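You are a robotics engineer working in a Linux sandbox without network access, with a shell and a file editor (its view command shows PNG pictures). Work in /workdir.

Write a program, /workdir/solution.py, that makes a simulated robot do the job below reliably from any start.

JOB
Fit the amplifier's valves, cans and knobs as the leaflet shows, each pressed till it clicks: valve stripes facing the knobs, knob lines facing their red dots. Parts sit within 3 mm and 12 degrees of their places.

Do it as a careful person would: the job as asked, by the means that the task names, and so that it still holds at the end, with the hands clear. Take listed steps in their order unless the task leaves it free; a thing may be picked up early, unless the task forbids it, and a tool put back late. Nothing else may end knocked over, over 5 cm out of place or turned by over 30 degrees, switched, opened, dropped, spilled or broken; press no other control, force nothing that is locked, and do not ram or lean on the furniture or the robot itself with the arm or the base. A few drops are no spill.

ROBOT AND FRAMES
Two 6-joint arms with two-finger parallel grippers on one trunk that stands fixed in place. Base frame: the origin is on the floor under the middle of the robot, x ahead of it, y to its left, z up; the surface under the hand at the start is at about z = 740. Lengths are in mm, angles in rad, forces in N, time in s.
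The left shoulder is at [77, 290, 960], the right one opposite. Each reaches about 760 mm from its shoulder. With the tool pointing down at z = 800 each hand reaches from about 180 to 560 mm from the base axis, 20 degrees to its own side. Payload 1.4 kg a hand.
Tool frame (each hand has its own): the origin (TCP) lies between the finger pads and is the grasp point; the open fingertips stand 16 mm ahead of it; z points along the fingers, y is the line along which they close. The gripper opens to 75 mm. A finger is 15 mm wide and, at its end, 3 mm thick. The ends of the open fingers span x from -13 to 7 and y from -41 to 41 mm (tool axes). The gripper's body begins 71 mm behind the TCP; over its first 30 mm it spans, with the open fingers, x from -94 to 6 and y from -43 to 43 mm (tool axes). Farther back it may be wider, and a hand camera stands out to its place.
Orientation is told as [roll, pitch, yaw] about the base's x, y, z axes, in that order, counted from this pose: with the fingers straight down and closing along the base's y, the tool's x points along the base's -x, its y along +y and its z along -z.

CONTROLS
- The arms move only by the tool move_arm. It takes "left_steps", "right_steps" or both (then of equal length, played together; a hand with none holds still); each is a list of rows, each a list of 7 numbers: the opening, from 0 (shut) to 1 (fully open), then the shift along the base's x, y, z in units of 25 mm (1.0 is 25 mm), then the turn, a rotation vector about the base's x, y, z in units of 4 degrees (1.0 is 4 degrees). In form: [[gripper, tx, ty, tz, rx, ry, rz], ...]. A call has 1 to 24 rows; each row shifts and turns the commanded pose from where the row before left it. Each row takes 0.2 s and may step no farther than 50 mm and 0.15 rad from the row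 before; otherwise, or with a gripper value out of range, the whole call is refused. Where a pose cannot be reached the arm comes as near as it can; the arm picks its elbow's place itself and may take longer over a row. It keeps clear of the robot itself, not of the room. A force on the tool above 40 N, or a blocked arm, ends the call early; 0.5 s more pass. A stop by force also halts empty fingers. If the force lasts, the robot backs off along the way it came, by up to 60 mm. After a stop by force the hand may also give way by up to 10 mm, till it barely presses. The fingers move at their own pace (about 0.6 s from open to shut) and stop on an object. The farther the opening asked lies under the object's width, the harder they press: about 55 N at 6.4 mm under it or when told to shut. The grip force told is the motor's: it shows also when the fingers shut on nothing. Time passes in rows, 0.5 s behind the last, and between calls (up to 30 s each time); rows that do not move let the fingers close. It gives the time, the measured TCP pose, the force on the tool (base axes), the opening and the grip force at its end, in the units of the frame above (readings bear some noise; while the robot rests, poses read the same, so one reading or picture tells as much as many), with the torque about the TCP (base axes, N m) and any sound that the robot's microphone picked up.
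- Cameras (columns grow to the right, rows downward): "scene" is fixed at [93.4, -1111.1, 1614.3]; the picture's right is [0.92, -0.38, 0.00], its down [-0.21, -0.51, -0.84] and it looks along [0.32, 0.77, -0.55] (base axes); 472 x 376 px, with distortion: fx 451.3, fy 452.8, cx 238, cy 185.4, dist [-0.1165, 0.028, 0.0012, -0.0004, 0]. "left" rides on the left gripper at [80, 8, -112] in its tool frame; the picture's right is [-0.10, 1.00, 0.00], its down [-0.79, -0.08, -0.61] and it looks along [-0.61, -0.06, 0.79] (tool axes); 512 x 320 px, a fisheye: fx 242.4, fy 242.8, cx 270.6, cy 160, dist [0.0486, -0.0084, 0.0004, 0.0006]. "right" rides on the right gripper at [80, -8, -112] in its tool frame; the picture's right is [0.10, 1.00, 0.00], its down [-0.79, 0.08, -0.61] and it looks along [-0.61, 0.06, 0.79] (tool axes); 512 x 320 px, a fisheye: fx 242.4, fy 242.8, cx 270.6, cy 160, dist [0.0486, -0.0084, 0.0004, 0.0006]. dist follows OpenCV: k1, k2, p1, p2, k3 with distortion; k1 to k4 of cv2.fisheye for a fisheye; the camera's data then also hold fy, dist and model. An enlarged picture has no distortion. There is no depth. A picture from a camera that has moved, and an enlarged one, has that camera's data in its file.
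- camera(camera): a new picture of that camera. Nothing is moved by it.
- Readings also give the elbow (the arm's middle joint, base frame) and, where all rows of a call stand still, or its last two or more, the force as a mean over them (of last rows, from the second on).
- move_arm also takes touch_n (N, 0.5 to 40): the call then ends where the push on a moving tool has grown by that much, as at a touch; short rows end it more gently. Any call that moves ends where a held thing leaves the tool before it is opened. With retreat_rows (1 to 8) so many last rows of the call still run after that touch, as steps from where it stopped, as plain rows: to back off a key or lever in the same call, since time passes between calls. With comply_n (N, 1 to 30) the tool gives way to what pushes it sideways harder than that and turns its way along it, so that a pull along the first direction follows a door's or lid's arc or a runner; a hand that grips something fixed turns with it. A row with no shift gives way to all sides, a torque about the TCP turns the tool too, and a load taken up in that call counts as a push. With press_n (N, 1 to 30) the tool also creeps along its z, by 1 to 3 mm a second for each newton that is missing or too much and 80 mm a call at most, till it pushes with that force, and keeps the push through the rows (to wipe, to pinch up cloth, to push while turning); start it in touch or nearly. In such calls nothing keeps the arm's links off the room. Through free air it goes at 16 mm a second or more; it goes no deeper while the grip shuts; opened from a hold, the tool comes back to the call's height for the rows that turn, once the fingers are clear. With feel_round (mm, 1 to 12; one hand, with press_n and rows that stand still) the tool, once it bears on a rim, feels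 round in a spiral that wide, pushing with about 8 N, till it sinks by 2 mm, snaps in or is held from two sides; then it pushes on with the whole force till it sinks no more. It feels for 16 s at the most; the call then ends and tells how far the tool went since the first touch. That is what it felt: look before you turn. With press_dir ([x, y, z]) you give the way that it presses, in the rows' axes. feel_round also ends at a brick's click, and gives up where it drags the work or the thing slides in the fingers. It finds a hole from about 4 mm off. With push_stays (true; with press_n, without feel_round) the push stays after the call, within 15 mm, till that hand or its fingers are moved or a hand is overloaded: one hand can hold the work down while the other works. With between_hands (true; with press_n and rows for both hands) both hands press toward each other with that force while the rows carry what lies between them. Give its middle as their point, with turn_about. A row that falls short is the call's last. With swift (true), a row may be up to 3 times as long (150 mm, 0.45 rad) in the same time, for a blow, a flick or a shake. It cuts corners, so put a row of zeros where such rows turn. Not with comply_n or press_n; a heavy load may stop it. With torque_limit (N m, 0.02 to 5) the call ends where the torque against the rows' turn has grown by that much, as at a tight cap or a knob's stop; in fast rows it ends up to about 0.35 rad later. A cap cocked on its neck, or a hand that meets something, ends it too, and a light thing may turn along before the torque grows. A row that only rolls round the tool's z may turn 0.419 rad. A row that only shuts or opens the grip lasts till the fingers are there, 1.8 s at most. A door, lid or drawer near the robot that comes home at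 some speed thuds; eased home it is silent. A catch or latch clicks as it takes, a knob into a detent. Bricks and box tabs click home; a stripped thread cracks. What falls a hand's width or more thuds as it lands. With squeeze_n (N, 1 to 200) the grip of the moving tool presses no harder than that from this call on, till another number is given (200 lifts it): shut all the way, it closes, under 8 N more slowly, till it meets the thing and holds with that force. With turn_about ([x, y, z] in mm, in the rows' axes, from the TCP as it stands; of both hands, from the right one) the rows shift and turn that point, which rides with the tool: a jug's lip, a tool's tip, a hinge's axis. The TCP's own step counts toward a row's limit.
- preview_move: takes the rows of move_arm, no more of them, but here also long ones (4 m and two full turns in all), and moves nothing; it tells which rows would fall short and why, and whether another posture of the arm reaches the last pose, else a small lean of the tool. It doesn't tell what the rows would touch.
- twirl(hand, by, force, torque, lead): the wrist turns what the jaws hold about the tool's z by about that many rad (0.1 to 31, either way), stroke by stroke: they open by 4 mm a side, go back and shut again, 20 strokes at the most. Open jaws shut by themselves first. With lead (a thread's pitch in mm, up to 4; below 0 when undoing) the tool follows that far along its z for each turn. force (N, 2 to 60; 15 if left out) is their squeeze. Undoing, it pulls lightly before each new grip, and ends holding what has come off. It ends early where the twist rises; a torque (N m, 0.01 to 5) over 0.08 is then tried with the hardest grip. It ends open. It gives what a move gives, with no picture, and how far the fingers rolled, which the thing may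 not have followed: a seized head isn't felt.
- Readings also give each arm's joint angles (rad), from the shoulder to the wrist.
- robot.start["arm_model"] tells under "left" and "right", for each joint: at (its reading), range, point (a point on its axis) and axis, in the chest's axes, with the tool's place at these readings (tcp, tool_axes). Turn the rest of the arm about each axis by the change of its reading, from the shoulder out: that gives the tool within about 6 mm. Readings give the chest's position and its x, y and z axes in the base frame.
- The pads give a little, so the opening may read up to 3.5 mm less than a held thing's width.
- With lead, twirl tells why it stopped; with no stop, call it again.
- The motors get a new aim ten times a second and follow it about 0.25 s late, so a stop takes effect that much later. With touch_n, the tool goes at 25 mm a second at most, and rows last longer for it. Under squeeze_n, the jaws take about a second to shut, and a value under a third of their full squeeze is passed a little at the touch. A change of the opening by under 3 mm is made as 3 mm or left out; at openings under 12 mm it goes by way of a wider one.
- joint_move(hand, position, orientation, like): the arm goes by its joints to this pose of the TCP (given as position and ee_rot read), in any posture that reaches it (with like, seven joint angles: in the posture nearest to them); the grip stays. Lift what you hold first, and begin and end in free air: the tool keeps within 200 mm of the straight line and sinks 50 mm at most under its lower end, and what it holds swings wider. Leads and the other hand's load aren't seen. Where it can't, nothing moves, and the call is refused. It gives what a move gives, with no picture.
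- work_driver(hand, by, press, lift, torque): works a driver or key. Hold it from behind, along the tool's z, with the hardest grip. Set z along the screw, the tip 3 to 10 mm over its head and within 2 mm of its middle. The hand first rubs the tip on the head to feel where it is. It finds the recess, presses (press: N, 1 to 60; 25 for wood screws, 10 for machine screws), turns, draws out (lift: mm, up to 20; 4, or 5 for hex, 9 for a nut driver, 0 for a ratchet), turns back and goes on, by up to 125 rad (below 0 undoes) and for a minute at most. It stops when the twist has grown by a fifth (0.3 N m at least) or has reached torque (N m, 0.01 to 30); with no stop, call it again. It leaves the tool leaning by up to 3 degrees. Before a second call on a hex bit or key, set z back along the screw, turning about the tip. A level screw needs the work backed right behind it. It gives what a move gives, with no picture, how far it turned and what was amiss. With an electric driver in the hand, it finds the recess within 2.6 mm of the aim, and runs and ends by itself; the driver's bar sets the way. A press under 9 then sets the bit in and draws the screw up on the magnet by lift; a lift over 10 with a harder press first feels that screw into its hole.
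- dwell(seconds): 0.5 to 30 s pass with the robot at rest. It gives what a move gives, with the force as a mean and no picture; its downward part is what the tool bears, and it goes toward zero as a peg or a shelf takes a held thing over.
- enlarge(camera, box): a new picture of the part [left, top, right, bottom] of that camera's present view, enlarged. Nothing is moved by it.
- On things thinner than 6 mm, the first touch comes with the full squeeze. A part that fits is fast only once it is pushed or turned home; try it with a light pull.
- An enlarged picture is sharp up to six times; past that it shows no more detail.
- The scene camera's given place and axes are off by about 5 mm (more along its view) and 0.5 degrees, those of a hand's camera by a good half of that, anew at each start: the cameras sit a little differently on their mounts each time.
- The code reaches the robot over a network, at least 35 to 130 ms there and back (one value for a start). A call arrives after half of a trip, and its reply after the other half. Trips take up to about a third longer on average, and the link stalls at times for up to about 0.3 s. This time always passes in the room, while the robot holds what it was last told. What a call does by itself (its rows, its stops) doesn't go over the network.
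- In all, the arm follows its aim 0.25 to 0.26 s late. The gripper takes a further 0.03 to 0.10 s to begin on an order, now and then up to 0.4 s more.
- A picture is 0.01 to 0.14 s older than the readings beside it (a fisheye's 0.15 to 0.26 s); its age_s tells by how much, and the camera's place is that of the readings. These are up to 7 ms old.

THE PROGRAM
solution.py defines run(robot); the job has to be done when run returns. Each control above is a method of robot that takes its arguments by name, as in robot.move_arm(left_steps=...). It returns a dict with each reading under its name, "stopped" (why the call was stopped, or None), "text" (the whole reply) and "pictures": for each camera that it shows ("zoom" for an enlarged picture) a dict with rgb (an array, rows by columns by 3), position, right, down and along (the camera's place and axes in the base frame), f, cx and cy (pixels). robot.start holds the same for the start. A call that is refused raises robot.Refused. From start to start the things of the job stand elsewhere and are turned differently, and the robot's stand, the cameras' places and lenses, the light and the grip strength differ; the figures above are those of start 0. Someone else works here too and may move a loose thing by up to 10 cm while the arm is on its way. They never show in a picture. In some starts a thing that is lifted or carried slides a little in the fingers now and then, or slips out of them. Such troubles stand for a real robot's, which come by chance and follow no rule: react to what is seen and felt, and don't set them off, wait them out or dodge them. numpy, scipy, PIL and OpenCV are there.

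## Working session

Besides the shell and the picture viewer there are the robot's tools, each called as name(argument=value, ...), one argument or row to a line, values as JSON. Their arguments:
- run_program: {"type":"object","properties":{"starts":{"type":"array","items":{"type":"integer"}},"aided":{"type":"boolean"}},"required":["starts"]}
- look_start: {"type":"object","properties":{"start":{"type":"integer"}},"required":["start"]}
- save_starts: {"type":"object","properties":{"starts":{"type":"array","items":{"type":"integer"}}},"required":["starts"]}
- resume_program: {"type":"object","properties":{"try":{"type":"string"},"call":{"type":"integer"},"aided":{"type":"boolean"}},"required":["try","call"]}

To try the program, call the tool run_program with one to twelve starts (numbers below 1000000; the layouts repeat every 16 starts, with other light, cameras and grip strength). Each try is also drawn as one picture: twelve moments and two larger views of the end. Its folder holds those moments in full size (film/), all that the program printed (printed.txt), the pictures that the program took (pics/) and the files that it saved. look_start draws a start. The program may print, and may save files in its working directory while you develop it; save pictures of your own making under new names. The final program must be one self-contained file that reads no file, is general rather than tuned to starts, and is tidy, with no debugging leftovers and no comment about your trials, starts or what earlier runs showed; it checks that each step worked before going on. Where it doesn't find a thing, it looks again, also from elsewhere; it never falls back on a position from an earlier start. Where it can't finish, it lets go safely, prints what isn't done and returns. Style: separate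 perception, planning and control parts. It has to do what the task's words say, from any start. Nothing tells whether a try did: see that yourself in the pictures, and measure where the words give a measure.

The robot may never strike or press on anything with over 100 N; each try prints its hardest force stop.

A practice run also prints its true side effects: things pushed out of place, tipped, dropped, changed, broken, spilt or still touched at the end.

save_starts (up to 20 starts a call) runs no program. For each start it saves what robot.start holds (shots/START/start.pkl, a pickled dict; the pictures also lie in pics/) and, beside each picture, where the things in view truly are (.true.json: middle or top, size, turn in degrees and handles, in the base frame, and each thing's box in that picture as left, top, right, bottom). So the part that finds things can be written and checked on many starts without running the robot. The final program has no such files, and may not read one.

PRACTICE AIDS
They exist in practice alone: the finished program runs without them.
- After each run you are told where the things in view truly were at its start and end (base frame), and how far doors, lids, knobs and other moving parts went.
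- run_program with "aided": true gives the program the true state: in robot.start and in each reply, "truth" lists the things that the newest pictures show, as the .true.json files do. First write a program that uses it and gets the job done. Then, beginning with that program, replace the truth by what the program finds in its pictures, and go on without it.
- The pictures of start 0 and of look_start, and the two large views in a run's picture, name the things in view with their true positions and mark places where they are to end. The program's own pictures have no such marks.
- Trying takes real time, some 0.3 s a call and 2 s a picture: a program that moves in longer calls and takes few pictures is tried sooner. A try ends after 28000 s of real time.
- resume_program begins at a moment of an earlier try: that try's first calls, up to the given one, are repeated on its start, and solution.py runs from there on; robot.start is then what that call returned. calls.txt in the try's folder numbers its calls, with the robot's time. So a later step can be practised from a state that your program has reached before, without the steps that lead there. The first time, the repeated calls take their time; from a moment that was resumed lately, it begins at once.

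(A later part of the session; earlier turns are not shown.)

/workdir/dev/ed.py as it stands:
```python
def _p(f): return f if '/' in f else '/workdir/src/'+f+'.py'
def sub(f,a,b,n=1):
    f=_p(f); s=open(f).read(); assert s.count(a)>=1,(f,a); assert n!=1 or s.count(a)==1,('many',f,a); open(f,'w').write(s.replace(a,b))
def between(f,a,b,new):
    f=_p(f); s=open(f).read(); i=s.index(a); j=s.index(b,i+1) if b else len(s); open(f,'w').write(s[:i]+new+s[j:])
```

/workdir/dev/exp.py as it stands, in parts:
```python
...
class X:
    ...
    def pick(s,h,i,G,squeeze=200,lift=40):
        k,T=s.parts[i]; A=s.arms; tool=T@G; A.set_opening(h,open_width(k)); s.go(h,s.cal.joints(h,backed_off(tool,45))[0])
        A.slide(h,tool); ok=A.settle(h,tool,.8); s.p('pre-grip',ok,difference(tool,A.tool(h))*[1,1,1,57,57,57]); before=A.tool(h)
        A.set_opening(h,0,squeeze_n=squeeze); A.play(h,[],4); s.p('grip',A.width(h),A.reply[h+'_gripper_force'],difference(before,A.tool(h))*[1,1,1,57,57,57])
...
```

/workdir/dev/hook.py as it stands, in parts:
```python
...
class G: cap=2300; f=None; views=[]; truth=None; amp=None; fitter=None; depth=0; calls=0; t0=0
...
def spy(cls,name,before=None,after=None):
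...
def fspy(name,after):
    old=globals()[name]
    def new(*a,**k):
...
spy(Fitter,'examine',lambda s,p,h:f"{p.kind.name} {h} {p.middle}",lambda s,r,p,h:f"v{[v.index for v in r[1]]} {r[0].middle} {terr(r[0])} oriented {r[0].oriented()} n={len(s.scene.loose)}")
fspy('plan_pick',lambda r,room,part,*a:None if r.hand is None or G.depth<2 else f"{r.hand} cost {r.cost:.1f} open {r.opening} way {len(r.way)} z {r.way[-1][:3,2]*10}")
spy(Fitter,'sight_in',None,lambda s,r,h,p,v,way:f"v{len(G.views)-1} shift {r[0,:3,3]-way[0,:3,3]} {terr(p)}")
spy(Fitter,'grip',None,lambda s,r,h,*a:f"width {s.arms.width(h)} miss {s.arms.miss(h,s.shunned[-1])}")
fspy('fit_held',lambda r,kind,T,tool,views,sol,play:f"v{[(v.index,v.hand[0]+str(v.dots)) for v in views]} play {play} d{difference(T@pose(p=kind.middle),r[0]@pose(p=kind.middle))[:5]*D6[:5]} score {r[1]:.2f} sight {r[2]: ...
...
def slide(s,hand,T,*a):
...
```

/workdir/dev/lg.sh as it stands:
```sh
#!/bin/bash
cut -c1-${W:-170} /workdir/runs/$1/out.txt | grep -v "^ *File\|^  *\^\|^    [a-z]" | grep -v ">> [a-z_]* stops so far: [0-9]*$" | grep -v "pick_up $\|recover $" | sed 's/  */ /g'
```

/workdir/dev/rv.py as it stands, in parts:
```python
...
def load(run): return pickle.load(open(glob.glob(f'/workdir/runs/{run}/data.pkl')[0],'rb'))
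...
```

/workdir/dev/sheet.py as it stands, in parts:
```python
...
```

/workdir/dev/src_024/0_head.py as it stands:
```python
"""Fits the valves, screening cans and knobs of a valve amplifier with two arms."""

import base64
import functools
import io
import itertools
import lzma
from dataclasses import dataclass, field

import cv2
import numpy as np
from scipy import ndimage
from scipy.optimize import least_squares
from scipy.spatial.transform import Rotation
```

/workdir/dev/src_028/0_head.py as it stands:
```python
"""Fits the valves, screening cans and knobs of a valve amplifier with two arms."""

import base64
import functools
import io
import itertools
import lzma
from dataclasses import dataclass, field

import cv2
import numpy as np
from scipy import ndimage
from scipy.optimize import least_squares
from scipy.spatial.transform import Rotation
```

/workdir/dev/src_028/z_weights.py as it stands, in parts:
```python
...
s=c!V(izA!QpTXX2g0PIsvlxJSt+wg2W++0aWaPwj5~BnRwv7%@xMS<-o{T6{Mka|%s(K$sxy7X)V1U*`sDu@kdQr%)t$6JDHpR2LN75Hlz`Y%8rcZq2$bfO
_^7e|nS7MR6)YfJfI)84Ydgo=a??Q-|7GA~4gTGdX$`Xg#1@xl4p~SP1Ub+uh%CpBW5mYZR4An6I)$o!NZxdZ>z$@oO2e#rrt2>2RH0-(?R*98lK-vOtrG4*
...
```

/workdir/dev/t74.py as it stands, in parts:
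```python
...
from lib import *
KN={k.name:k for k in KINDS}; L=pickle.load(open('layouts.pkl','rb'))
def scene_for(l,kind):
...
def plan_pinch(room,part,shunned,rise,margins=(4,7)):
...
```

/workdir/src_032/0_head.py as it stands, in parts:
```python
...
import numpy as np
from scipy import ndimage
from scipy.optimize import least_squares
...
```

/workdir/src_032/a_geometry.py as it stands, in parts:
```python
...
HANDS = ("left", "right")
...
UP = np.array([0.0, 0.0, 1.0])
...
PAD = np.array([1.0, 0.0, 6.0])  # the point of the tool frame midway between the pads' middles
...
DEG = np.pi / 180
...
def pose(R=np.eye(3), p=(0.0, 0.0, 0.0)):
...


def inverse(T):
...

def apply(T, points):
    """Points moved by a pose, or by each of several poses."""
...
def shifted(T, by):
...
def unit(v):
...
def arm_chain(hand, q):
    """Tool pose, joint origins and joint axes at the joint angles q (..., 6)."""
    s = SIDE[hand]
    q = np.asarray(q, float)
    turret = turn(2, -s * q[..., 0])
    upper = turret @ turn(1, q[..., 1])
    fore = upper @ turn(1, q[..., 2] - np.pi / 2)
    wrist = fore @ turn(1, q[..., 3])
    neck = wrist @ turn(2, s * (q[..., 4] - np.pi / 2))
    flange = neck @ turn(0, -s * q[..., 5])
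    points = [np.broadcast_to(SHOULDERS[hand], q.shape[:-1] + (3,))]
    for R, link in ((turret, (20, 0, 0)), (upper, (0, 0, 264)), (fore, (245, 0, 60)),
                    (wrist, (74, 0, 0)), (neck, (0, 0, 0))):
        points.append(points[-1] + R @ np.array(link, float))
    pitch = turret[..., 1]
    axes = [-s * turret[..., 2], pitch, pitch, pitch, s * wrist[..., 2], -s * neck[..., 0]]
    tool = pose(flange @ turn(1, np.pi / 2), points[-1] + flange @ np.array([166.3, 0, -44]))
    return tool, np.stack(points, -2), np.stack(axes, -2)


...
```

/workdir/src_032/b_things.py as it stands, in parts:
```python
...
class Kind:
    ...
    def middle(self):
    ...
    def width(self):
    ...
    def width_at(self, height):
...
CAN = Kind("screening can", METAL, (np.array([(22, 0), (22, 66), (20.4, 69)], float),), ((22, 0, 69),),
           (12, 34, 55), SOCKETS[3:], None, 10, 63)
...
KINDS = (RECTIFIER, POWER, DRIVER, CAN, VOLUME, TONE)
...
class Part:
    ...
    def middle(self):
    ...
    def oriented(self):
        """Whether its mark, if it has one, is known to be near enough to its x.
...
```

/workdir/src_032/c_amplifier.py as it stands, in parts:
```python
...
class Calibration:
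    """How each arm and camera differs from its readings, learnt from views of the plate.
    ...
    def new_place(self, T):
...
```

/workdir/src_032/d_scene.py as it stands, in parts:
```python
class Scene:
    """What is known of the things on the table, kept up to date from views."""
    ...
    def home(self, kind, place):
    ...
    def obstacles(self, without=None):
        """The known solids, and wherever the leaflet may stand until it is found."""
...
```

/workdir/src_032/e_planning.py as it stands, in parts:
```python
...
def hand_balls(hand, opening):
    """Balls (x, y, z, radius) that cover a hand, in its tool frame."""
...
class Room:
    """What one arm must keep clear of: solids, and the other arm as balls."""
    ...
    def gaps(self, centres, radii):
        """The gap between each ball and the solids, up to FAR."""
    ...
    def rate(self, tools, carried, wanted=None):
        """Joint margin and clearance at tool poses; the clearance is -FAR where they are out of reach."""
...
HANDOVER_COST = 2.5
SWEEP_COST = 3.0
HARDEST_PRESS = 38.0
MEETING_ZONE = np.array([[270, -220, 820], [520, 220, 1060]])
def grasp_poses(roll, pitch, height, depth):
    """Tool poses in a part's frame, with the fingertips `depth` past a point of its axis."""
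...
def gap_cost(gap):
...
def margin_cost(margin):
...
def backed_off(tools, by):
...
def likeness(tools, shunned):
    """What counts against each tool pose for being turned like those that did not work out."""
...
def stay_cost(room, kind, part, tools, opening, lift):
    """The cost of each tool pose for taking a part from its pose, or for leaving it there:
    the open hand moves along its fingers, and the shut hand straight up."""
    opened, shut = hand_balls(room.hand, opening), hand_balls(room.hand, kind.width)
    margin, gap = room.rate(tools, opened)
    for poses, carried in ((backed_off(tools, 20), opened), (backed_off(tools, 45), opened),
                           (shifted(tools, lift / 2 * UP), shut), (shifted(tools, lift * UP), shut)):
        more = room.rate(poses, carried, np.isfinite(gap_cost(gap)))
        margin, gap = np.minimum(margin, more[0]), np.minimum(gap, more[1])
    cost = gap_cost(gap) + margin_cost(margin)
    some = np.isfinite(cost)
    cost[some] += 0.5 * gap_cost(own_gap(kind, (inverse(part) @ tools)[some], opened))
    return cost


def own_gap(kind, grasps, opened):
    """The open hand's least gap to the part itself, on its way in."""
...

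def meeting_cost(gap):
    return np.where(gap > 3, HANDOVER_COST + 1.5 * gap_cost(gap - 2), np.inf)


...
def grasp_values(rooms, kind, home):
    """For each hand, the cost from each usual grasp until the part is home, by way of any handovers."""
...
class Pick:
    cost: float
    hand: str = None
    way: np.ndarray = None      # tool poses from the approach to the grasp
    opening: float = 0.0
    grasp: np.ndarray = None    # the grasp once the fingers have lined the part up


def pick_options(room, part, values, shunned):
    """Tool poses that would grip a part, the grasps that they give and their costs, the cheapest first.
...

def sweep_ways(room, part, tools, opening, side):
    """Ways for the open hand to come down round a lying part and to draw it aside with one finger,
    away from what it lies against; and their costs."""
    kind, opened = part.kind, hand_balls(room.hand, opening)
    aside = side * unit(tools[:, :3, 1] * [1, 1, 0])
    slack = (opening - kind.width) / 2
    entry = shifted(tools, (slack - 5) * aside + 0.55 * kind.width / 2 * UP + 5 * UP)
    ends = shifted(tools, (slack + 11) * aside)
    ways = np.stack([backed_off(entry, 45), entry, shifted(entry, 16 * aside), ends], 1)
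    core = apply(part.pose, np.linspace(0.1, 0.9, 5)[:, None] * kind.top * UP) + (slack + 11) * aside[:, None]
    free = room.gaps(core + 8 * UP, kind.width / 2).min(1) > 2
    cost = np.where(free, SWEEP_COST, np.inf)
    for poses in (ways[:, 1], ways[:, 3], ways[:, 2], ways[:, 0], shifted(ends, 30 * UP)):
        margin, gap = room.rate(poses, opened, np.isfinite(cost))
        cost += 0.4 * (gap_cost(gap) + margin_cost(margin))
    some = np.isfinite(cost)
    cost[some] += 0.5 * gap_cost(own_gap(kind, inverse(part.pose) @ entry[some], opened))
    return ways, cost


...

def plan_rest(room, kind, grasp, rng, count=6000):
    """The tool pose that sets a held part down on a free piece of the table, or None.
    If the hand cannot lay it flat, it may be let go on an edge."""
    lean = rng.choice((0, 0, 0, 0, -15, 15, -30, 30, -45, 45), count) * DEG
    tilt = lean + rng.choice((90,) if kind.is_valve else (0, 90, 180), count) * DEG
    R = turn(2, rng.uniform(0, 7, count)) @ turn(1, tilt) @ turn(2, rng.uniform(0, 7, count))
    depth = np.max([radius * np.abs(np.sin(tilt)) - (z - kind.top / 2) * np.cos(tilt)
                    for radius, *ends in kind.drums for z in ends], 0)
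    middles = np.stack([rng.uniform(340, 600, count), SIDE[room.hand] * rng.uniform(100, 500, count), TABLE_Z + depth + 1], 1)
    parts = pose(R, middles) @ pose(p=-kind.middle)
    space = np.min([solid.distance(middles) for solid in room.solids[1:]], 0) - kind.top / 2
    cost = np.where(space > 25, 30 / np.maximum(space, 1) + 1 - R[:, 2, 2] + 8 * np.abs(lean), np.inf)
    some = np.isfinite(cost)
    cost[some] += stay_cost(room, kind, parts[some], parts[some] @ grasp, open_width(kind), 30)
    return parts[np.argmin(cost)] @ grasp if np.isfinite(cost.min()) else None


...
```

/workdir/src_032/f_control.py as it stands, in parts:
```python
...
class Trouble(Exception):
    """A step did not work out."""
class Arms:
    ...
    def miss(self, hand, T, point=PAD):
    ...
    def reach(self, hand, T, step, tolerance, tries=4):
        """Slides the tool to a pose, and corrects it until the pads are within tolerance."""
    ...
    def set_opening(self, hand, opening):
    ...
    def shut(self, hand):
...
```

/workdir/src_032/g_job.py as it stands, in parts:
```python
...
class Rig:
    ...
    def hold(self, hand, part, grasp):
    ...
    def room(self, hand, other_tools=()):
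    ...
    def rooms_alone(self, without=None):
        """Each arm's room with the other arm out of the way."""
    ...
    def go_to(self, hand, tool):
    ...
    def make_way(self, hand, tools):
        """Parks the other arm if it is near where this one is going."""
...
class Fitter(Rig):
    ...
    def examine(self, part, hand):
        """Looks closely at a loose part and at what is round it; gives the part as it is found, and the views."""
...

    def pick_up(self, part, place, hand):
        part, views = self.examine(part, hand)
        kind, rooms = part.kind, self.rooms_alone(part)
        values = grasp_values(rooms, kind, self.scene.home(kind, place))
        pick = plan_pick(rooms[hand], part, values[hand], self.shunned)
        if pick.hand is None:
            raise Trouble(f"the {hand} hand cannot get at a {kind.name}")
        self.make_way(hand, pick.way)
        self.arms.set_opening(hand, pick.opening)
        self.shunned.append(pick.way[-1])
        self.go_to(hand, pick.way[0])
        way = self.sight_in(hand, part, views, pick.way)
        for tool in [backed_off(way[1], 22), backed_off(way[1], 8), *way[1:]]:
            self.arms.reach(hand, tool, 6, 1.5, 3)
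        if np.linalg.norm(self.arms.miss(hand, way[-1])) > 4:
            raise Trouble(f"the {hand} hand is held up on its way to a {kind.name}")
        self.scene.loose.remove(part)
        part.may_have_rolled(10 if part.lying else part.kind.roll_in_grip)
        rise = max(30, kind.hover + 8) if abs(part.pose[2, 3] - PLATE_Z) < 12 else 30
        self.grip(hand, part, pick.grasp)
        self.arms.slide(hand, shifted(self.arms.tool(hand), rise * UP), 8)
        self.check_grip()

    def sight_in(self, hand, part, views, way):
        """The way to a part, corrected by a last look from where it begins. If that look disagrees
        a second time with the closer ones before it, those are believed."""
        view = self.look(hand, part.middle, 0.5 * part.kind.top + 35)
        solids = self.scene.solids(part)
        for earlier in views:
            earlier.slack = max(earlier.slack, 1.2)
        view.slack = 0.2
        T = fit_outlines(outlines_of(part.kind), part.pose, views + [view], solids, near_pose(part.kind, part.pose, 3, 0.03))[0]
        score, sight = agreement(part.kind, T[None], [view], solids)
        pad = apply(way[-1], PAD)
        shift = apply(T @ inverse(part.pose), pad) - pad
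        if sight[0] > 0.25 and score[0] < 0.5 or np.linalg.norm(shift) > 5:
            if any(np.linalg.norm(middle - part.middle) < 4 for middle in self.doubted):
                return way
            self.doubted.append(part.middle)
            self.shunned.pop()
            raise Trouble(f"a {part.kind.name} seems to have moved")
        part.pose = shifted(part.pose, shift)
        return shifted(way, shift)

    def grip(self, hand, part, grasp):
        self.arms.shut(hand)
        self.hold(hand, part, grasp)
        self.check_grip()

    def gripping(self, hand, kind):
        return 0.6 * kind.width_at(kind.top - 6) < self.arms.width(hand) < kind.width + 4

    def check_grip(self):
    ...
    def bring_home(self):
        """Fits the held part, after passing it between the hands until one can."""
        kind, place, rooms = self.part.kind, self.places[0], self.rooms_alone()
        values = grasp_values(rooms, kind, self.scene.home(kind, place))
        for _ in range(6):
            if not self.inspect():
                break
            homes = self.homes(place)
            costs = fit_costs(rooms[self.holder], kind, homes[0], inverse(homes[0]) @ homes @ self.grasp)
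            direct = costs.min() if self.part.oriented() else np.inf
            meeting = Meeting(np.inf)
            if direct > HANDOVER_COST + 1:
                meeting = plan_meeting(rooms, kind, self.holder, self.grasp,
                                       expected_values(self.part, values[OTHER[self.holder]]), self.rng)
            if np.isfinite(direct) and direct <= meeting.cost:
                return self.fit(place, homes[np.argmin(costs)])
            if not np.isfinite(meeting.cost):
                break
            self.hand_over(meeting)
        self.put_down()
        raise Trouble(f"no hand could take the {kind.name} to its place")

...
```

```bash
cd /workdir/dev; python - <<'E'
from ed import *
between('e_planning','def sweep_ways(','def plan_rest(','''def plan_pinch(room, part, shunned):
    """The best way to take a lying part with the very ends of the fingers, for want of room beside it.
    They meet it at its widest, or so many degrees above that."""
    kind, best = part.kind, Pick(np.inf)
    roll, pitch = (angles.ravel() * DEG for angles in np.meshgrid(np.arange(-50, 51, 5), np.r_[45:136:15, -135:-44:15]))
    roll += np.arctan2(part.pose[2, 1], part.pose[2, 0]) + np.pi * (pitch < 0)
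    for rise, height, play in itertools.product(PINCH_RISES, kind.grips, (7, 4)):
        if pinch_cost(rise) + 1 > best.cost:
            break
        radius = kind.width_at(height) / 2
        opening = 2 * radius * np.cos(rise * DEG) + play
        grasps = grasp_poses(roll, pitch, height, -radius * np.sin(rise * DEG))
        tools = part.pose @ grasps
        cost = pinch_cost(rise) + stay_cost(room, kind, part.pose, tools, opening, 30) + likeness(tools, shunned)
        k = np.argmin(cost)
        if cost[k] < best.cost:
            best = Pick(cost[k], room.hand, np.array([backed_off(tools[k], 45), tools[k]]), opening, grasps[k])
    return best


def plan_pick(room, part, values, shunned):
    """The best way for a hand to pick a part up, unlike the `shunned` tool poses."""
    kind, best = part.kind, Pick(np.inf)
    tools, grasps, costs = pick_options(room, part, values, shunned)
    for some in np.array_split(np.arange(len(costs)), len(costs) // 300 + 1):
        if len(some) == 0 or costs[some[0]] + 0.4 > best.cost:
            break
        for opening in kind.width + np.array((8, 14, 24) if part.lying else (8, 14)):
            cost = costs[some] + stay_cost(room, kind, part.pose, tools[some], opening, 30)
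            k = some[np.argmin(cost)]
            if cost.min() < best.cost:
                best = Pick(cost.min(), room.hand, np.array([backed_off(tools[k], 45), tools[k]]), opening, grasps[k])
    if part.lying and best.cost > pinch_cost(0) + 1:
        return min(best, plan_pinch(room, part, shunned), key=lambda pick: pick.cost)
    return best


''')
sub('e_planning','SWEEP_COST = 3.0\n','PINCH_RISES = (-10, 0, 12, 24, 36)\n')
sub('e_planning','''def meeting_cost(gap):''','''def pinch_cost(rise):
    return 2 * HANDOVER_COST + 3 + (rise + 10)**2 / 250


def shallowness(grasp):
    """What counts against fitting a part whose axis does not pass between the middles of the pads."""
    return 0.05 * max(np.linalg.norm(apply(grasp, PAD)[:2]) - 3, 0)**2


def meeting_cost(gap):''')
sub('e_planning',"hand_balls(room.hand, opening), hand_balls(room.hand, kind.width)\n    margin, gap = room.rate(tools, opened)","hand_balls(room.hand, opening), hand_balls(room.hand, min(kind.width, opening))\n    margin, gap = room.rate(tools, opened)")
sub('g_job',"direct = costs.min() if self.part.oriented() else np.inf","direct = costs.min() + shallowness(self.grasp) if self.part.oriented() else np.inf")
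sub('g_job','''        way = self.sight_in(hand, part, views, pick.way)
        for tool in [backed_off(way[1], 22), backed_off(way[1], 8), *way[1:]]:
            self.arms.reach(hand, tool, 6, 1.5, 3)
        if np.linalg.norm(self.arms.miss(hand, way[-1])) > 4:''','''        tool = self.sight_in(hand, part, views, pick.way[-1])
        for back in (22, 8, 0):
            self.arms.reach(hand, backed_off(tool, back), 6, 1.5 if pick.opening > kind.width + 7 else 1.0, 3)
        if np.linalg.norm(self.arms.miss(hand, tool)) > 4:''')
sub('g_job','''    def sight_in(self, hand, part, views, way):
        """The way to a part, corrected by a last look from where it begins. If that look disagrees
        a second time with the closer ones before it, those are believed."""''','''    def sight_in(self, hand, part, views, tool):
        """The tool pose that grips a part, corrected by a last look on the way there. If that look
        disagrees a second time with the closer ones before it, those are believed."""''')
sub('g_job','pad = apply(way[-1], PAD)','pad = apply(tool, PAD)')
sub('g_job','''                return way
            self.doubted''','''                return tool
            self.doubted''')
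sub('g_job','return shifted(way, shift)','return shifted(tool, shift)')
sub('./hook.py',"shift {r[0,:3,3]-way[0,:3,3]}","shift {r[:3,3]-way[:3,3]}")
sub('./hook.py',"""None if r.hand is None or G.depth<2 else f"{r.hand} cost {r.cost:.1f} open {r.opening} way {len(r.way)} z {r.way[-1][:3,2]*10}")""","""None if r.hand is None or traceback.extract_stack()[-3].name!='pick_up' else f"{r.hand} cost {r.cost:.1f} open {r.opening-part.kind.width:.1f} off {np.linalg.norm(apply(r.grasp,PAD)[:2]):.1f} h {apply(r.grasp,PAD)[2]:.0f} z {r.way[-1][:3,2]*10} y {r.way[-1][2,1]:.2f}")""")
E
cat build.py; cd ..; for s in 102 95 97 99; do echo == $s; W=170 dev/lg.sh 032_start$s | grep -v "vs edges" | grep -B5 -A3 "TROUBLE" | grep -v "does not click" | cut -c1-170 | head -42; done
```

```text
import glob,sys
parts=[open(f).read().strip('\n') for f in sorted(glob.glob('/workdir/src/*.py'))]
s='\n\n\n'.join(parts)+'\n'
if len(sys.argv)>1: s+='\n\n'+open('/workdir/dev/hook.py').read()+''.join(open(f'/workdir/dev/{a}.py').read() for a in sys.argv[2:])
open('/workdir/solution.py','w').write(s); compile(s,'solution.py','exec'); print(len(s),s.count('\n'))
== 102
 621 #313 grip: width 26.6 miss [-1.1 0.3 0.4]
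 623 #315 fit_held: v[(88, 'l0')] play 1 d[ 0.1 -0. 0.1 0.3 0.1] score 0.89 sight 0.99 err[ 3.3 0.2 -0.8] tilt 0/1 roll -2
 623 #315 inspect: oriented True 1.00
 623 #315 fit driver valve left z [ 7. -1.2 -7.1] cost 1.7
 628 #317 >> move_arm stopped in row 5 (left hand): the held thing left the tool; the commanded pose is now the measured one
 632 #319 approach TROUBLE the left arm: stopped in row 5 (left hand): the held thing left the tool; the commanded pose is now the measured one
 632 #319 fit TROUBLE the left arm: stopped in row 5 (left hand): the held thing left the tool; the commanded pose is now the measured one
 632 #319 bring_home TROUBLE the left arm: stopped in row 5 (left hand): the held thing left the tool; the commanded pose is now the measured one
 634 #321 examine driver valve left [555.8 213.1 765. ]
 649 #327 examine TROUBLE a driver valve is not where it was
 649 #327 pick_up TROUBLE a driver valve is not where it was
 651 #328 examine driver valve left [555. 225.1 787.7]
 661 #335 examine: v[92, 93, 94] [554.7 224.2 787.6] err[ 1.5 0.4 -0.4] tilt 0/0 roll 1 oriented True n=6
 667 #338 sight_in: v95 shift [ 0.2 0.4 -0.2] err[ 1.7 0.9 -0.6] tilt 0/0 roll 1
--
 828 #431 let_in: True (14: z13.3 [0.2 1.3]) (12: z13.5 [ 1.3 -0.1]) (12: z11.5 [-0.1 0.1]) (3: z2.3 [-0.9 0.3]) (0: z1.5 [0.6 0.1])
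 838 #434 push: 25N z -0.3 xy [ 528.5 -121.3]
 840 #435 push: 30N z -0.4 xy [ 530. -124.8]
 840 #436 >> move_arm stopped in row 7 (right hand): the arm was blocked; the commanded pose is now the measured one
 844 #438 push: 34N z -0.2 xy [ 529.6 -123.9]
 851 #442 fit_held: v[(118, 'r0')] play 1 d[ 0. -0.3 0.1 -0.2 -0.2] score 0.97 sight 1.00 err[-0.8 0.8 -0.1] tilt 1/1
 860 #446 fit_held: v[(119, 'r11'), (120, 'l14')] play 2 d[-0.4 -0.2 -0.4 0.1 -0.1] score 0.89 sight 2.00 err[-0.4 1. -0.3] tilt 96/96
 860 #446 inspect: oriented True 0.09
== 95
 210 #87 fit_held: v[(30, 'l32'), (31, 'r0')] play 2 d[-0.2 2. -1.6 5.5 1.7] score 0.89 sight 1.70 err[-0.4 0.7 -0.1] tilt 75/76
 210 #87 inspect: oriented True 1.00
 210 #87 plan_meeting: 7.2
 210 #87 hand_over left
 232 #97 fit_held: v[(32, 'l15'), (33, 'r36'), (34, 'r20')] play 3 d[ 1. -0.2 1.1 0.7 -12.9] score 0.89 sight 2.71 err[-1.7 -1.9 0.6] tilt 102/98
 232 #97 hand_over TROUBLE the rectifier valve has slid in the left hand
 232 #97 bring_home TROUBLE the rectifier valve has slid in the left hand
 234 #99 fit_held: v[(35, 'l17')] play 1 d[ 0.5 -0.3 0.6 -3.2 6.1] score 0.87 sight 1.00 err[-2.2 -1.7 -0.4] tilt 97/98
 241 #103 fit_held: v[(36, 'l39'), (37, 'r21')] play 2 d[-1.7 0.6 -1.6 2.5 6.2] score 0.86 sight 1.76 err[-0.1 0.5 -0.5] tilt 70/70
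 241 #103 inspect: oriented True 1.00
 241 #103 plan_meeting: 7.2
 241 #103 hand_over left
 255 #111 fit_held: v[(38, 'l0'), (39, 'r11'), (40, 'r0')] play 3 d[ 0.8 0.3 1.7 -4.9 -10.8] score 0.90 sight 2.80 err[-0.3 0.1 0.8] tilt 61/52
 255 #111 hand_over TROUBLE the rectifier valve has slid in the left hand
 255 #111 bring_home TROUBLE the rectifier valve has slid in the left hand
 257 #113 fit_held: v[(41, 'l0')] play 1 d[-0.1 -0.5 0.5 2. 7.3] score 0.86 sight 1.00 err[-1.1 0.8 1.2] tilt 54/52
 266 #118 fit_held: v[(42, 'l17'), (43, 'r18')] play 2 d[ 0.5 0.9 -0.3 -2.2 -8.9] score 0.90 sight 1.85 err[-2.4 -0.5 1. ] tilt 93/89
 266 #118 inspect: oriented True 1.00
== 97
 133 #64 FALSE screening can [ 576.6 -259.4 791.2]
 133 #64 survey: views 27 boards [array([536.9, 267.7]), array([ 531.9, -232.7])] leaf (array([823.6, 60.7]), -89) to[ 461 -267 767] to[455 236 768] vo[ 462 -199 
 133 #64 examine rectifier valve left [653.5 215.1 759.4]
 181 #72 examine: v[27, 28, 29] [652.6 218.3 759.2] err[ 2. 0.2 -0.6] tilt 84/84 oriented False n=10
 191 #77 sight_in: v30 shift [ 0.2 1.2 -0.4] err[ 2.2 1.4 -0.9] tilt 84/84
 213 #90 pick_up TROUBLE the left hand is held up on its way to a rectifier valve
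 216 #92 examine rectifier valve left [652.8 219.5 758.8]
 231 #99 examine TROUBLE a rectifier valve is not where it was
 231 #99 pick_up TROUBLE a rectifier valve is not where it was
 234 #100 examine rectifier valve left [686.7 209.8 758.4]
 249 #108 examine: v[34, 35, 36] [685.7 209. 758.3] err[ 2.2 0.1 -0.3] tilt 85/85 oriented False n=10
 256 #111 sight_in: v37 shift [ 0.5 0.2 -0.6] err[ 2.8 0.2 -0.9] tilt 85/85
== 99
 218 #89 MISSED power valve [590.4 363. 801. ]
 218 #89 survey: views 37 boards [array([ 560. , -184.3]), array([524.9, 328.2])] leaf (array([807. , 52.6]), -93) sc[510 326 779] to[439 276 765] to[ 465 -227 767
 218 #89 examine rectifier valve left [647. 297.6 757. ]
 265 #97 examine: v[37, 38, 39] [643.7 295.4 758.5] err[-1.2 1. -1.1] tilt 86/84 oriented False n=10
 274 #101 sight_in: v40 shift [0.1 0.8 0.4] err[-1.2 1.8 -0.7] tilt 86/84
 287 #109 grip TROUBLE the left hand has no proper hold of a rectifier valve
 287 #109 pick_up TROUBLE the left hand has no proper hold of a rectifier valve
 295 #113 examine rectifier valve left [664.7 296.2 765. ]
 308 #120 examine TROUBLE a rectifier valve is not where it was
 308 #120 pick_up TROUBLE a rectifier valve is not where it was
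 312 #121 examine rectifier valve left [707.9 316. 758.8]
 326 #128 examine: v[44, 45, 46] [707.4 316. 759. ] err[-1.7 1.9 -0.7] tilt 84/84 oriented True n=10
 336 #133 sight_in: v47 shift [ 0.3 -0.8 0.2] err[-1.4 1.1 -0.5] tilt 84/84
--
 941 #476 fit_held: v[(134, 'l12'), (135, 'r18')] play 1.5 d[ 0.2 0.2 0.2 0.1 -0.1] score 0.82 sight 1.88 err[ 0.1 -0.6 0. ] tilt 0/0
 950 #481 let_in: True (14: z14.3 [-0.8 -0.7]) (12: z11.4 [-0.9 -0.6]) (12: z11.8 [ 1.6 -1.2]) (3: z3.9 [ 0.8 -0.9]) (0: z1.0 [-0. -0.9])
 956 #483 push: 25N z 0.5 xy [453.3 121.4]
 958 #484 push: 30N z 0.2 xy [453.5 121.6]
 961 #485 push: 34N z -0.0 xy [454.1 122.4]
 968 #489 fit_held: v[(136, 'l9')] play 1 d[-0.5 -0.1 0. -0. 0.2] score 0.79 sight 1.00 err[ 0.3 -1. 0.1] tilt 1/1
 977 #494 fit_held: v[(137, 'l11'), (138, 'r8')] play 2 d[-0.4 -0.1 0.3 -0.1 0. ] score 0.75 sight 2.00 err[ 1. -1.5 -0.2] tilt 39/39
 977 #494 inspect: oriented True 0.09
```

```bash
cd /workdir/dev; cat > t75.py <<'E'
"""pick plans for the lying parts of the 16 layouts (true poses)"""
from lib import *
KN={k.name:k for k in KINDS}; L=pickle.load(open('layouts.pkl','rb'))
for l in range(16):
    for i,(n,T) in enumerate(L[l]['parts']):
        kind=KN[n]; part=Part(kind,T)
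        if not part.lying: continue
        S=Scene.__new__(Scene); S.calibration=Calibration(); S.calibration.new_place(L[l]['amp']); S.boards=L[l]['boards']; S.leaflet=L[l]['leaf']
        k=KINDS.index(kind); S.fitted=[(a,p) for a in KINDS[:k] for p in a.places]; S.loose=[Part(KN[m],U) for j,(m,U) in enumerate(L[l]['parts']) if KINDS.index(KN[m])>=k and j!=i]
        rooms={h:Room(S.calibration,h,S.obstacles()) for h in HANDS}
        values=grasp_values(rooms,kind,S.home(kind,kind.places[0])); t=time.time()
        r=min((plan_pick(rooms[h],part,values[h],[]) for h in HANDS),key=lambda p:p.cost)
        if r.hand is None: print(l,n[:4],part.middle.round(),'NONE'); continue
        gap=rooms[r.hand].rate(r.way[-1:],hand_balls(r.hand,r.opening))
        if r.cost>7.5 or gap[1][0]<2.5: print(l,n[:4],part.middle.round(),f"{r.hand[0]} cost {r.cost:.1f} way {len(r.way)} open {r.opening-kind.width:.1f} off {np.linalg.norm(apply(r.grasp,PAD)[:2]):.1f} h {apply(r.grasp,PAD)[2]:.0f} z {(r.way[-1][:3,2]*10).round()} y {r.way[-1][2,1]:.2f} margin {gap[0][0]:.2f} gap {gap[1][0]:.1f} {time.time()-t:.0f}s",flush=True)
E
export OMP_NUM_THREADS=1 OPENBLAS_NUM_THREADS=1; (SRC=/workdir/src_032 timeout 550 python t75.py > t75a.log &  timeout 550 python t75.py > t75b.log; wait); cat t75a.log; echo; cat t75b.log; tail -2 net7.log
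```

```text
1 rect [646. 219. 760.] l cost 14.9 way 4 open 16.0 off 6.0 h 10 z [ 3. -2. -9.] y 0.38 margin 0.10 gap 2.3 1s
2 rect [656. 185. 760.] l cost 9.2 way 2 open 8.0 off 3.0 h 47 z [ 3. -3. -9.] y 0.38 margin 0.16 gap 4.8 1s
3 rect [645. 292. 760.] l cost 14.8 way 4 open 16.0 off 6.0 h 47 z [ 4. -1. -9.] y 0.38 margin 0.13 gap 2.9 1s
4 rect [646. 289. 759.] NONE
7 rect [646. 366. 759.] l cost 14.5 way 4 open 16.0 off 6.0 h 47 z [ 4.  1. -9.] y 0.38 margin 0.15 gap 5.2 1s
7 scre [552. -11. 761.] NONE
8 rect [637. 245. 760.] l cost 10.0 way 2 open 14.0 off 3.0 h 47 z [ 4. -1. -9.] y 0.38 margin 0.28 gap 3.7 1s
9 driv [505. 304. 755.] l cost 8.5 way 2 open 14.0 off 6.0 h 29 z [ 0. -4. -9.] y -0.38 margin 0.22 gap 2.2 1s
10 powe [739. 282. 755.] l cost 13.7 way 2 open 8.0 off 4.2 h 66 z [ 7.  4. -7.] y -0.38 margin 0.12 gap 1.6 1s
12 rect [697. 291. 759.] l cost 10.6 way 2 open 8.0 off 6.0 h 47 z [ 5. -1. -9.] y 0.50 margin 0.13 gap 3.6 0s
12 powe [ 697. -306.  755.] r cost 8.9 way 2 open 8.0 off 6.0 h 34 z [ 5. -0. -9.] y 0.50 margin 0.12 gap 2.1 1s
13 rect [655. 194. 758.] l cost 7.9 way 2 open 24.0 off 0.0 h 47 z [ 7.  1. -7.] y -0.00 margin 0.33 gap 8.1 0s
13 powe [ 673. -272.  755.] r cost 8.1 way 2 open 14.0 off 5.2 h 37 z [ 5. -2. -8.] y 0.26 margin 0.11 gap 4.1 1s
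13 driv [480. 352. 755.] l cost 8.4 way 2 open 14.0 off 6.0 h 9 z [ 1. -4. -9.] y -0.38 margin 0.23 gap 2.8 1s
14 powe [682. 422. 760.] l cost 8.1 way 2 open 24.0 off 2.6 h 32 z [ 6.  0. -8.] y 0.00 margin 0.12 gap 11.2 0s
15 rect [705. 282. 759.] l cost 9.5 way 2 open 24.0 off 4.2 h 51 z [ 6.  3. -7.] y -0.26 margin 0.17 gap 5.2 0s
15 powe [755. 345. 755.] l cost 15.7 way 2 open 8.0 off 5.2 h 65 z [ 7. -1. -7.] y -0.50 margin 0.06 gap 0.8 1s

1 rect [646. 219. 760.] l cost 10.5 way 2 open -2.5 off 7.4 h 10 z [ 4. -2. -9.] y -0.42 margin 0.13 gap 3.3 1s
2 rect [656. 185. 760.] l cost 9.2 way 2 open 8.0 off 3.0 h 47 z [ 3. -3. -9.] y 0.38 margin 0.16 gap 4.8 1s
3 rect [645. 292. 760.] l cost 17.3 way 2 open 0.6 off 17.9 h 47 z [ 4. -1. -9.] y 0.34 margin 0.20 gap 1.7 1s
4 rect [646. 289. 759.] l cost 19.2 way 2 open -0.4 off 20.7 h 53 z [ 3.  2. -9.] y 0.34 margin 0.11 gap 4.1 1s
7 rect [646. 366. 759.] l cost 14.0 way 2 open -5.0 off 10.0 h 10 z [ 3.  1. -9.] y 0.34 margin 0.20 gap 1.5 1s
7 scre [552. -11. 761.] r cost 13.4 way 2 open 3.0 off 14.1 h 51 z [ 2.  6. -7.] y 0.64 margin 0.19 gap 2.7 2s
8 rect [637. 245. 760.] l cost 10.0 way 2 open 14.0 off 3.0 h 47 z [ 4. -1. -9.] y 0.38 margin 0.28 gap 3.7 1s
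9 driv [505. 304. 755.] l cost 8.5 way 2 open 14.0 off 6.0 h 29 z [ 0. -4. -9.] y -0.38 margin 0.22 gap 2.2 1s
10 powe [739. 282. 755.] l cost 10.4 way 2 open 6.1 off 9.7 h 65 z [ 6. -0. -8.] y 0.57 margin 0.18 gap 3.6 1s
12 rect [697. 291. 759.] l cost 9.8 way 2 open 7.0 off 10.0 h 47 z [ 5. -1. -9.] y 0.50 margin 0.14 gap 7.3 1s
12 powe [ 697. -306.  755.] r cost 8.9 way 2 open 8.0 off 6.0 h 34 z [ 5. -0. -9.] y 0.50 margin 0.12 gap 2.1 1s
13 rect [655. 194. 758.] l cost 7.9 way 2 open 24.0 off 0.0 h 47 z [ 7.  1. -7.] y -0.00 margin 0.33 gap 8.1 0s
13 powe [ 673. -272.  755.] r cost 8.1 way 2 open 14.0 off 5.2 h 37 z [ 5. -2. -8.] y 0.26 margin 0.11 gap 4.1 1s
13 driv [480. 352. 755.] l cost 8.4 way 2 open 14.0 off 6.0 h 9 z [ 1. -4. -9.] y -0.38 margin 0.23 gap 2.8 1s
14 powe [682. 422. 760.] l cost 8.1 way 2 open 24.0 off 2.6 h 32 z [ 6.  0. -8.] y 0.00 margin 0.12 gap 11.2 1s
15 rect [705. 282. 759.] l cost 9.5 way 2 open 24.0 off 4.2 h 51 z [ 6.  3. -7.] y -0.26 margin 0.17 gap 5.2 1s
15 powe [755. 345. 755.] l cost 11.5 way 2 open 6.1 off 10.0 h 62 z [ 6.  3. -8.] y -0.64 margin 0.09 gap 2.7 1s
11000 3592 [0.354  0.0129 0.0065 0.0049]
11500 3755 [0.3631 0.0138 0.0076 0.0053]
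```

```bash
cd /workdir/dev; python - <<'E'
from ed import *
between('e_planning','def plan_pinch(','def plan_pick(','''def crosswise(part):
    """The roll and pitch of grasps that come from above with a finger on each side of a lying part."""
    roll, pitch = (angles.ravel() * DEG for angles in np.meshgrid(np.arange(-50, 51, 5), np.r_[45:136:15, -135:-44:15]))
    return roll + np.arctan2(part.pose[2, 1], part.pose[2, 0]) + np.pi * (pitch < 0), pitch


def plan_pinch(room, part, shunned):
    """The best way to take a lying part with the very ends of the fingers, for want of room beside it.
    They meet it at its widest, or so many degrees above that."""
    kind, best = part.kind, Pick(np.inf)
    for rise, height, play in itertools.product(PINCH_RISES, kind.grips, (7, 4)):
        if pinch_cost(rise) + 1 > best.cost:
            break
        radius = kind.width_at(height) / 2
        opening = 2 * radius * np.cos(rise * DEG) + play
        grasps = grasp_poses(*crosswise(part), height, -radius * np.sin(rise * DEG))
        tools = part.pose @ grasps
        cost = pinch_cost(rise) + stay_cost(room, kind, part.pose, tools, opening, 30) + likeness(tools, shunned)
        k = np.argmin(cost)
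        if cost[k] < best.cost:
            best = Pick(cost[k], room.hand, np.array([backed_off(tools[k], 45), tools[k]]), opening, grasps[k])
    return best


''')
sub('e_planning','''def plan_rest(''','''def shoves(part):
    """Where the fingertips start and end, and how far a lying part goes,
    when they roll it by its top or push it along from one of its ends."""
    kind, radius = part.kind, part.kind.width / 2
    along = unit(part.pose[:3, 2] * [1, 1, 0])
    widest = apply(part.pose, kind.grips[1] * UP)
    for side, end in ((1, kind.drums[0][1] - 10), (-1, kind.top + 10)):
        across = side * np.cross(UP, along)
        for behind in np.array([40, 20]) * DEG:
            yield (widest + (radius + 1) * (np.cos(behind) * UP - np.sin(behind) * across),
                   widest + (radius - 6) * UP + radius * (0.9 + np.sin(0.9 - behind)) * across, 0.9 * radius * across)
        for far in (40, 90, 140):
            start = apply(part.pose, end * UP) + (12 if kind is CAN else -2) * UP
            yield start, start + (far + 4) * side * along, far * side * along


def plan_stroke(room, part, start, end, shunned):
    """How a hand's fingertips can best be drawn from one point to another beside a lying part."""
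    balls = hand_balls(room.hand, SHOVE_OPENING)
    turned = part.pose[:3, :3] @ grasp_poses(*crosswise(part), 0, 0)[:, :3, :3]
    corners = np.einsum("nij,kj->nki", turned, [(6, 0, 16), (-4, 0, 16)])
    tip = np.einsum("nk,nki->ni", special.softmax(-corners[..., 2], 1), corners)
    first, last = pose(turned, start - tip), pose(turned, end - tip)
    ways = np.stack([backed_off(first, 45), first, (first + last) / 2, last, shifted(last, 35 * UP)], 1)
    cost = likeness(first, shunned) + 0.3 * gap_cost(own_gap(part.kind, inverse(part.pose) @ first, balls) + 2)
    for poses in np.swapaxes(ways, 0, 1):
        margin, gap = room.rate(poses, balls, np.isfinite(cost))
        cost += 0.3 * (gap_cost(gap) + margin_cost(margin))
    return Pick(cost.min(), room.hand, ways[np.argmin(cost)], SHOVE_OPENING)


def plan_shove(rooms, part, values, shunned):
    """The best way to move a lying part to where it is easier to pick up."""
    best, radius = Pick(np.inf), part.kind.width / 2
    core = apply(part.pose, np.linspace(radius / 2, part.kind.top - radius / 2, 4)[:, None] * UP) + 4 * UP
    for start, end, travel in shoves(part):
        if rooms["left"].gaps(core + np.linspace(0.3, 1, 5)[:, None, None] * travel, radius).min() < -3:
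            continue
        shove = min((plan_stroke(room, part, start, end, shunned) for room in rooms.values()), key=lambda pick: pick.cost)
        shove.cost += SHOVE_COST + np.linalg.norm(travel) / 30
        if shove.cost + 3 < best.cost:
            shove.after = Part(part.kind, shifted(part.pose, travel))
            shove.cost += min([plan_pick(rooms[hand], shove.after, values[hand], []).cost for hand in HANDS] + [30])
            best = min(best, shove, key=lambda pick: pick.cost)
    return best


def plan_rest(''')
sub('e_planning',"HARDEST_PRESS = 38.0","SHOVE_COST = 2.0\nSHOVE_OPENING = 4.0\nHARDEST_PRESS = 38.0")
sub('e_planning','''    way: np.ndarray = None      # tool poses from the approach to the grasp
    opening: float = 0.0
    grasp: np.ndarray = None    # the grasp once the fingers have lined the part up
''','''    way: np.ndarray = None      # tool poses: the approach, at the part, and any that follow
    opening: float = 0.0
    grasp: np.ndarray = None    # the grasp once the fingers have lined the part up
    after: Part = None          # the part where a shove should leave it
''')
between('g_job','    def pick_up(self','        self.scene.loose.remove(part)\n        part.may','''    def pick_up(self, part, place, hand):
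        """Picks a part up, or only moves it if that makes it much easier to get at."""
        part, views = self.examine(part, hand)
        kind, rooms = part.kind, self.rooms_alone(part)
        values = grasp_values(rooms, kind, self.scene.home(kind, place))
        pick = plan_pick(rooms[hand], part, values[hand], self.shunned)
        if part.lying and pick.cost > AWKWARD:
            pick = min(pick, plan_shove(rooms, part, values, self.shunned), key=lambda pick: pick.cost)
        if pick.hand is None:
            raise Trouble(f"the {hand} hand cannot get at a {kind.name}")
        way = self.close_in(part, views, pick)
        if pick.after:
            self.shove(pick.hand, part, way, pick.after)
        else:
            self.lift(pick.hand, part, pick.grasp)

    def close_in(self, part, views, pick):
        """Brings the fingers to a part; gives the rest of their way."""
        hand = pick.hand
        self.make_way(hand, pick.way)
        self.arms.set_opening(hand, pick.opening)
        self.shunned.append(pick.way[1])
        self.go_to(hand, pick.way[0])
        tool, *rest = self.sight_in(hand, part, views, pick.way[1:])
        for back in (22, 8, 0):
            self.arms.reach(hand, backed_off(tool, back), 6, 1.5 if pick.opening > part.kind.width + 7 else 1.0, 3)
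        if np.linalg.norm(self.arms.miss(hand, tool)) > 4:
            raise Trouble(f"the {hand} hand is held up on its way to a {part.kind.name}")
        return rest

    def shove(self, hand, part, way, after):
        self.scene.loose[self.scene.loose.index(part)] = after
        self.arms.slide(hand, way[1], 3)
        self.arms.slide(hand, shifted(self.arms.tool(hand), 6 * UP), 1.5)
        self.arms.slide(hand, way[2], 8)

    def lift(self, hand, part, grasp):
''')
sub('g_job','self.grip(hand, part, pick.grasp)\n','self.arms.shut(hand)\n        self.hold(hand, part, grasp)\n        self.check_grip()\n')
between('g_job','    def grip(self','    def gripping','')
sub('g_job','''    def sight_in(self, hand, part, views, tool):
        """The tool pose that grips a part, corrected by a last look on the way there. If that look
        disagrees a second time with the closer ones before it, those are believed."""''','''    def sight_in(self, hand, part, views, way):
        """Tool poses at a part, corrected by a last look on the way there. If that look disagrees
        a second time with the closer ones before it, those are believed."""''')
sub('g_job','pad = apply(tool, PAD)','pad = apply(way[0], PAD)')
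sub('g_job','''                return tool
            self.doubted''','''                return way
            self.doubted''')
sub('g_job','return shifted(tool, shift)','return shifted(way, shift)')
sub('e_planning',"SHOVE_COST = 2.0\n","AWKWARD = 11.0      # the cost of a pick from which on it may pay to shove the part first\nSHOVE_COST = 2.0\n")
sub('./hook.py',"shift {r[:3,3]-way[:3,3]}","shift {r[0,:3,3]-way[0,:3,3]}")
between('./hook.py',"fspy('plan_pick'","spy(Fitter,'sight_in'",'''spy(Fitter,'close_in',lambda s,part,v,r:f"{r.hand} cost {r.cost:.1f} "+(f"SHOVE {r.after.middle-part.middle}" if r.after else f"open {r.opening-part.kind.width:.1f} off {np.linalg.norm(apply(r.grasp,PAD)[:2]):.1f} h {apply(r.grasp,PAD)[2]:.0f}")+f" z {r.way[1][:3,2]*10} y {r.way[1][2,1]:.2f}",lambda s,r,part,v,p:f"miss {s.arms.miss(p.hand,s.shunned[-1])}")
spy(Fitter,'shove',None,lambda s,r,*a:'done')
''')
sub('./hook.py',"""spy(Fitter,'grip',None,lambda s,r,h,*a:f"width {s.arms.width(h)} miss {s.arms.miss(h,s.shunned[-1])}")""","""spy(Fitter,'lift',None,lambda s,r,h,*a:f"width {s.arms.width(h)}")""")
sub('./t75.py',"""        if r.hand is None: print""","""        if r.cost>AWKWARD:
            sh=plan_shove(rooms,part,values,[])
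            if sh.hand: print('   shove',sh.hand,f"{sh.cost:.1f}",(sh.after.middle-part.middle).round(),(sh.way[1][:3,2]*10).round(),[round(g,1) for g in rooms[sh.hand].rate(sh.way,hand_balls(sh.hand,4))[1]],f"{time.time()-t:.0f}s")
        if r.hand is None: print""")
E
cat ../src/0_head.py; sed -i 's/^from scipy import ndimage/from scipy import ndimage, special/' ../src/0_head.py; grep -n scipy ../src/0_head.py; export OMP_NUM_THREADS=1 OPENBLAS_NUM_THREADS=1; timeout 550 python t75.py | grep -A1 shove
```

```text
"""Fits the valves, screening cans and knobs of a valve amplifier with two arms."""

import base64
import copy
import functools
import io
import itertools
import lzma
import re
from dataclasses import dataclass, field

import cv2
import numpy as np
from scipy import ndimage
from scipy.optimize import least_squares
from scipy.spatial.transform import Rotation


14:from scipy import ndimage, special
15:from scipy.optimize import least_squares
16:from scipy.spatial.transform import Rotation
   shove left 13.0 [17.  2.  0.] [ 4. -3. -8.] [np.float64(31.9), np.float64(14.3), np.float64(14.4), np.float64(16.7), np.float64(33.4)] 3s
3 rect [645. 292. 760.] l cost 17.3 way 2 open 0.6 off 17.9 h 47 z [ 4. -1. -9.] y 0.34 margin 0.20 gap 1.7 3s
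   shove left 13.7 [18.  0.  0.] [ 5.  2. -9.] [np.float64(8.7), np.float64(5.7), np.float64(7.1), np.float64(6.6), np.float64(19.8)] 5s
4 rect [646. 289. 759.] l cost 19.2 way 2 open -0.4 off 20.7 h 53 z [ 3.  2. -9.] y 0.34 margin 0.11 gap 4.1 5s
   shove left 12.2 [18.  0.  0.] [ 6.  1. -8.] [np.float64(38.3), np.float64(9.8), np.float64(17.1), np.float64(40.0), np.float64(40.0)] 8s
7 rect [646. 366. 759.] l cost 14.0 way 2 open -5.0 off 10.0 h 10 z [ 3.  1. -9.] y 0.34 margin 0.20 gap 1.5 8s
   shove right 11.2 [90.  5.  0.] [ 7.  4. -6.] [np.float64(40.0), np.float64(16.9), np.float64(16.8), np.float64(16.6), np.float64(22.4)] 14s
7 scre [552. -11. 761.] r cost 13.4 way 2 open 3.0 off 14.1 h 51 z [ 2.  6. -7.] y 0.64 margin 0.19 gap 2.7 14s
--
   shove left 15.2 [13.  6.  0.] [ 8.  1. -6.] [np.float64(40.0), np.float64(23.0), np.float64(21.0), np.float64(25.1), np.float64(40.0)] 10s
15 powe [755. 345. 755.] l cost 11.5 way 2 open 6.1 off 10.0 h 62 z [ 6.  3. -8.] y -0.64 margin 0.09 gap 2.7 10s
```

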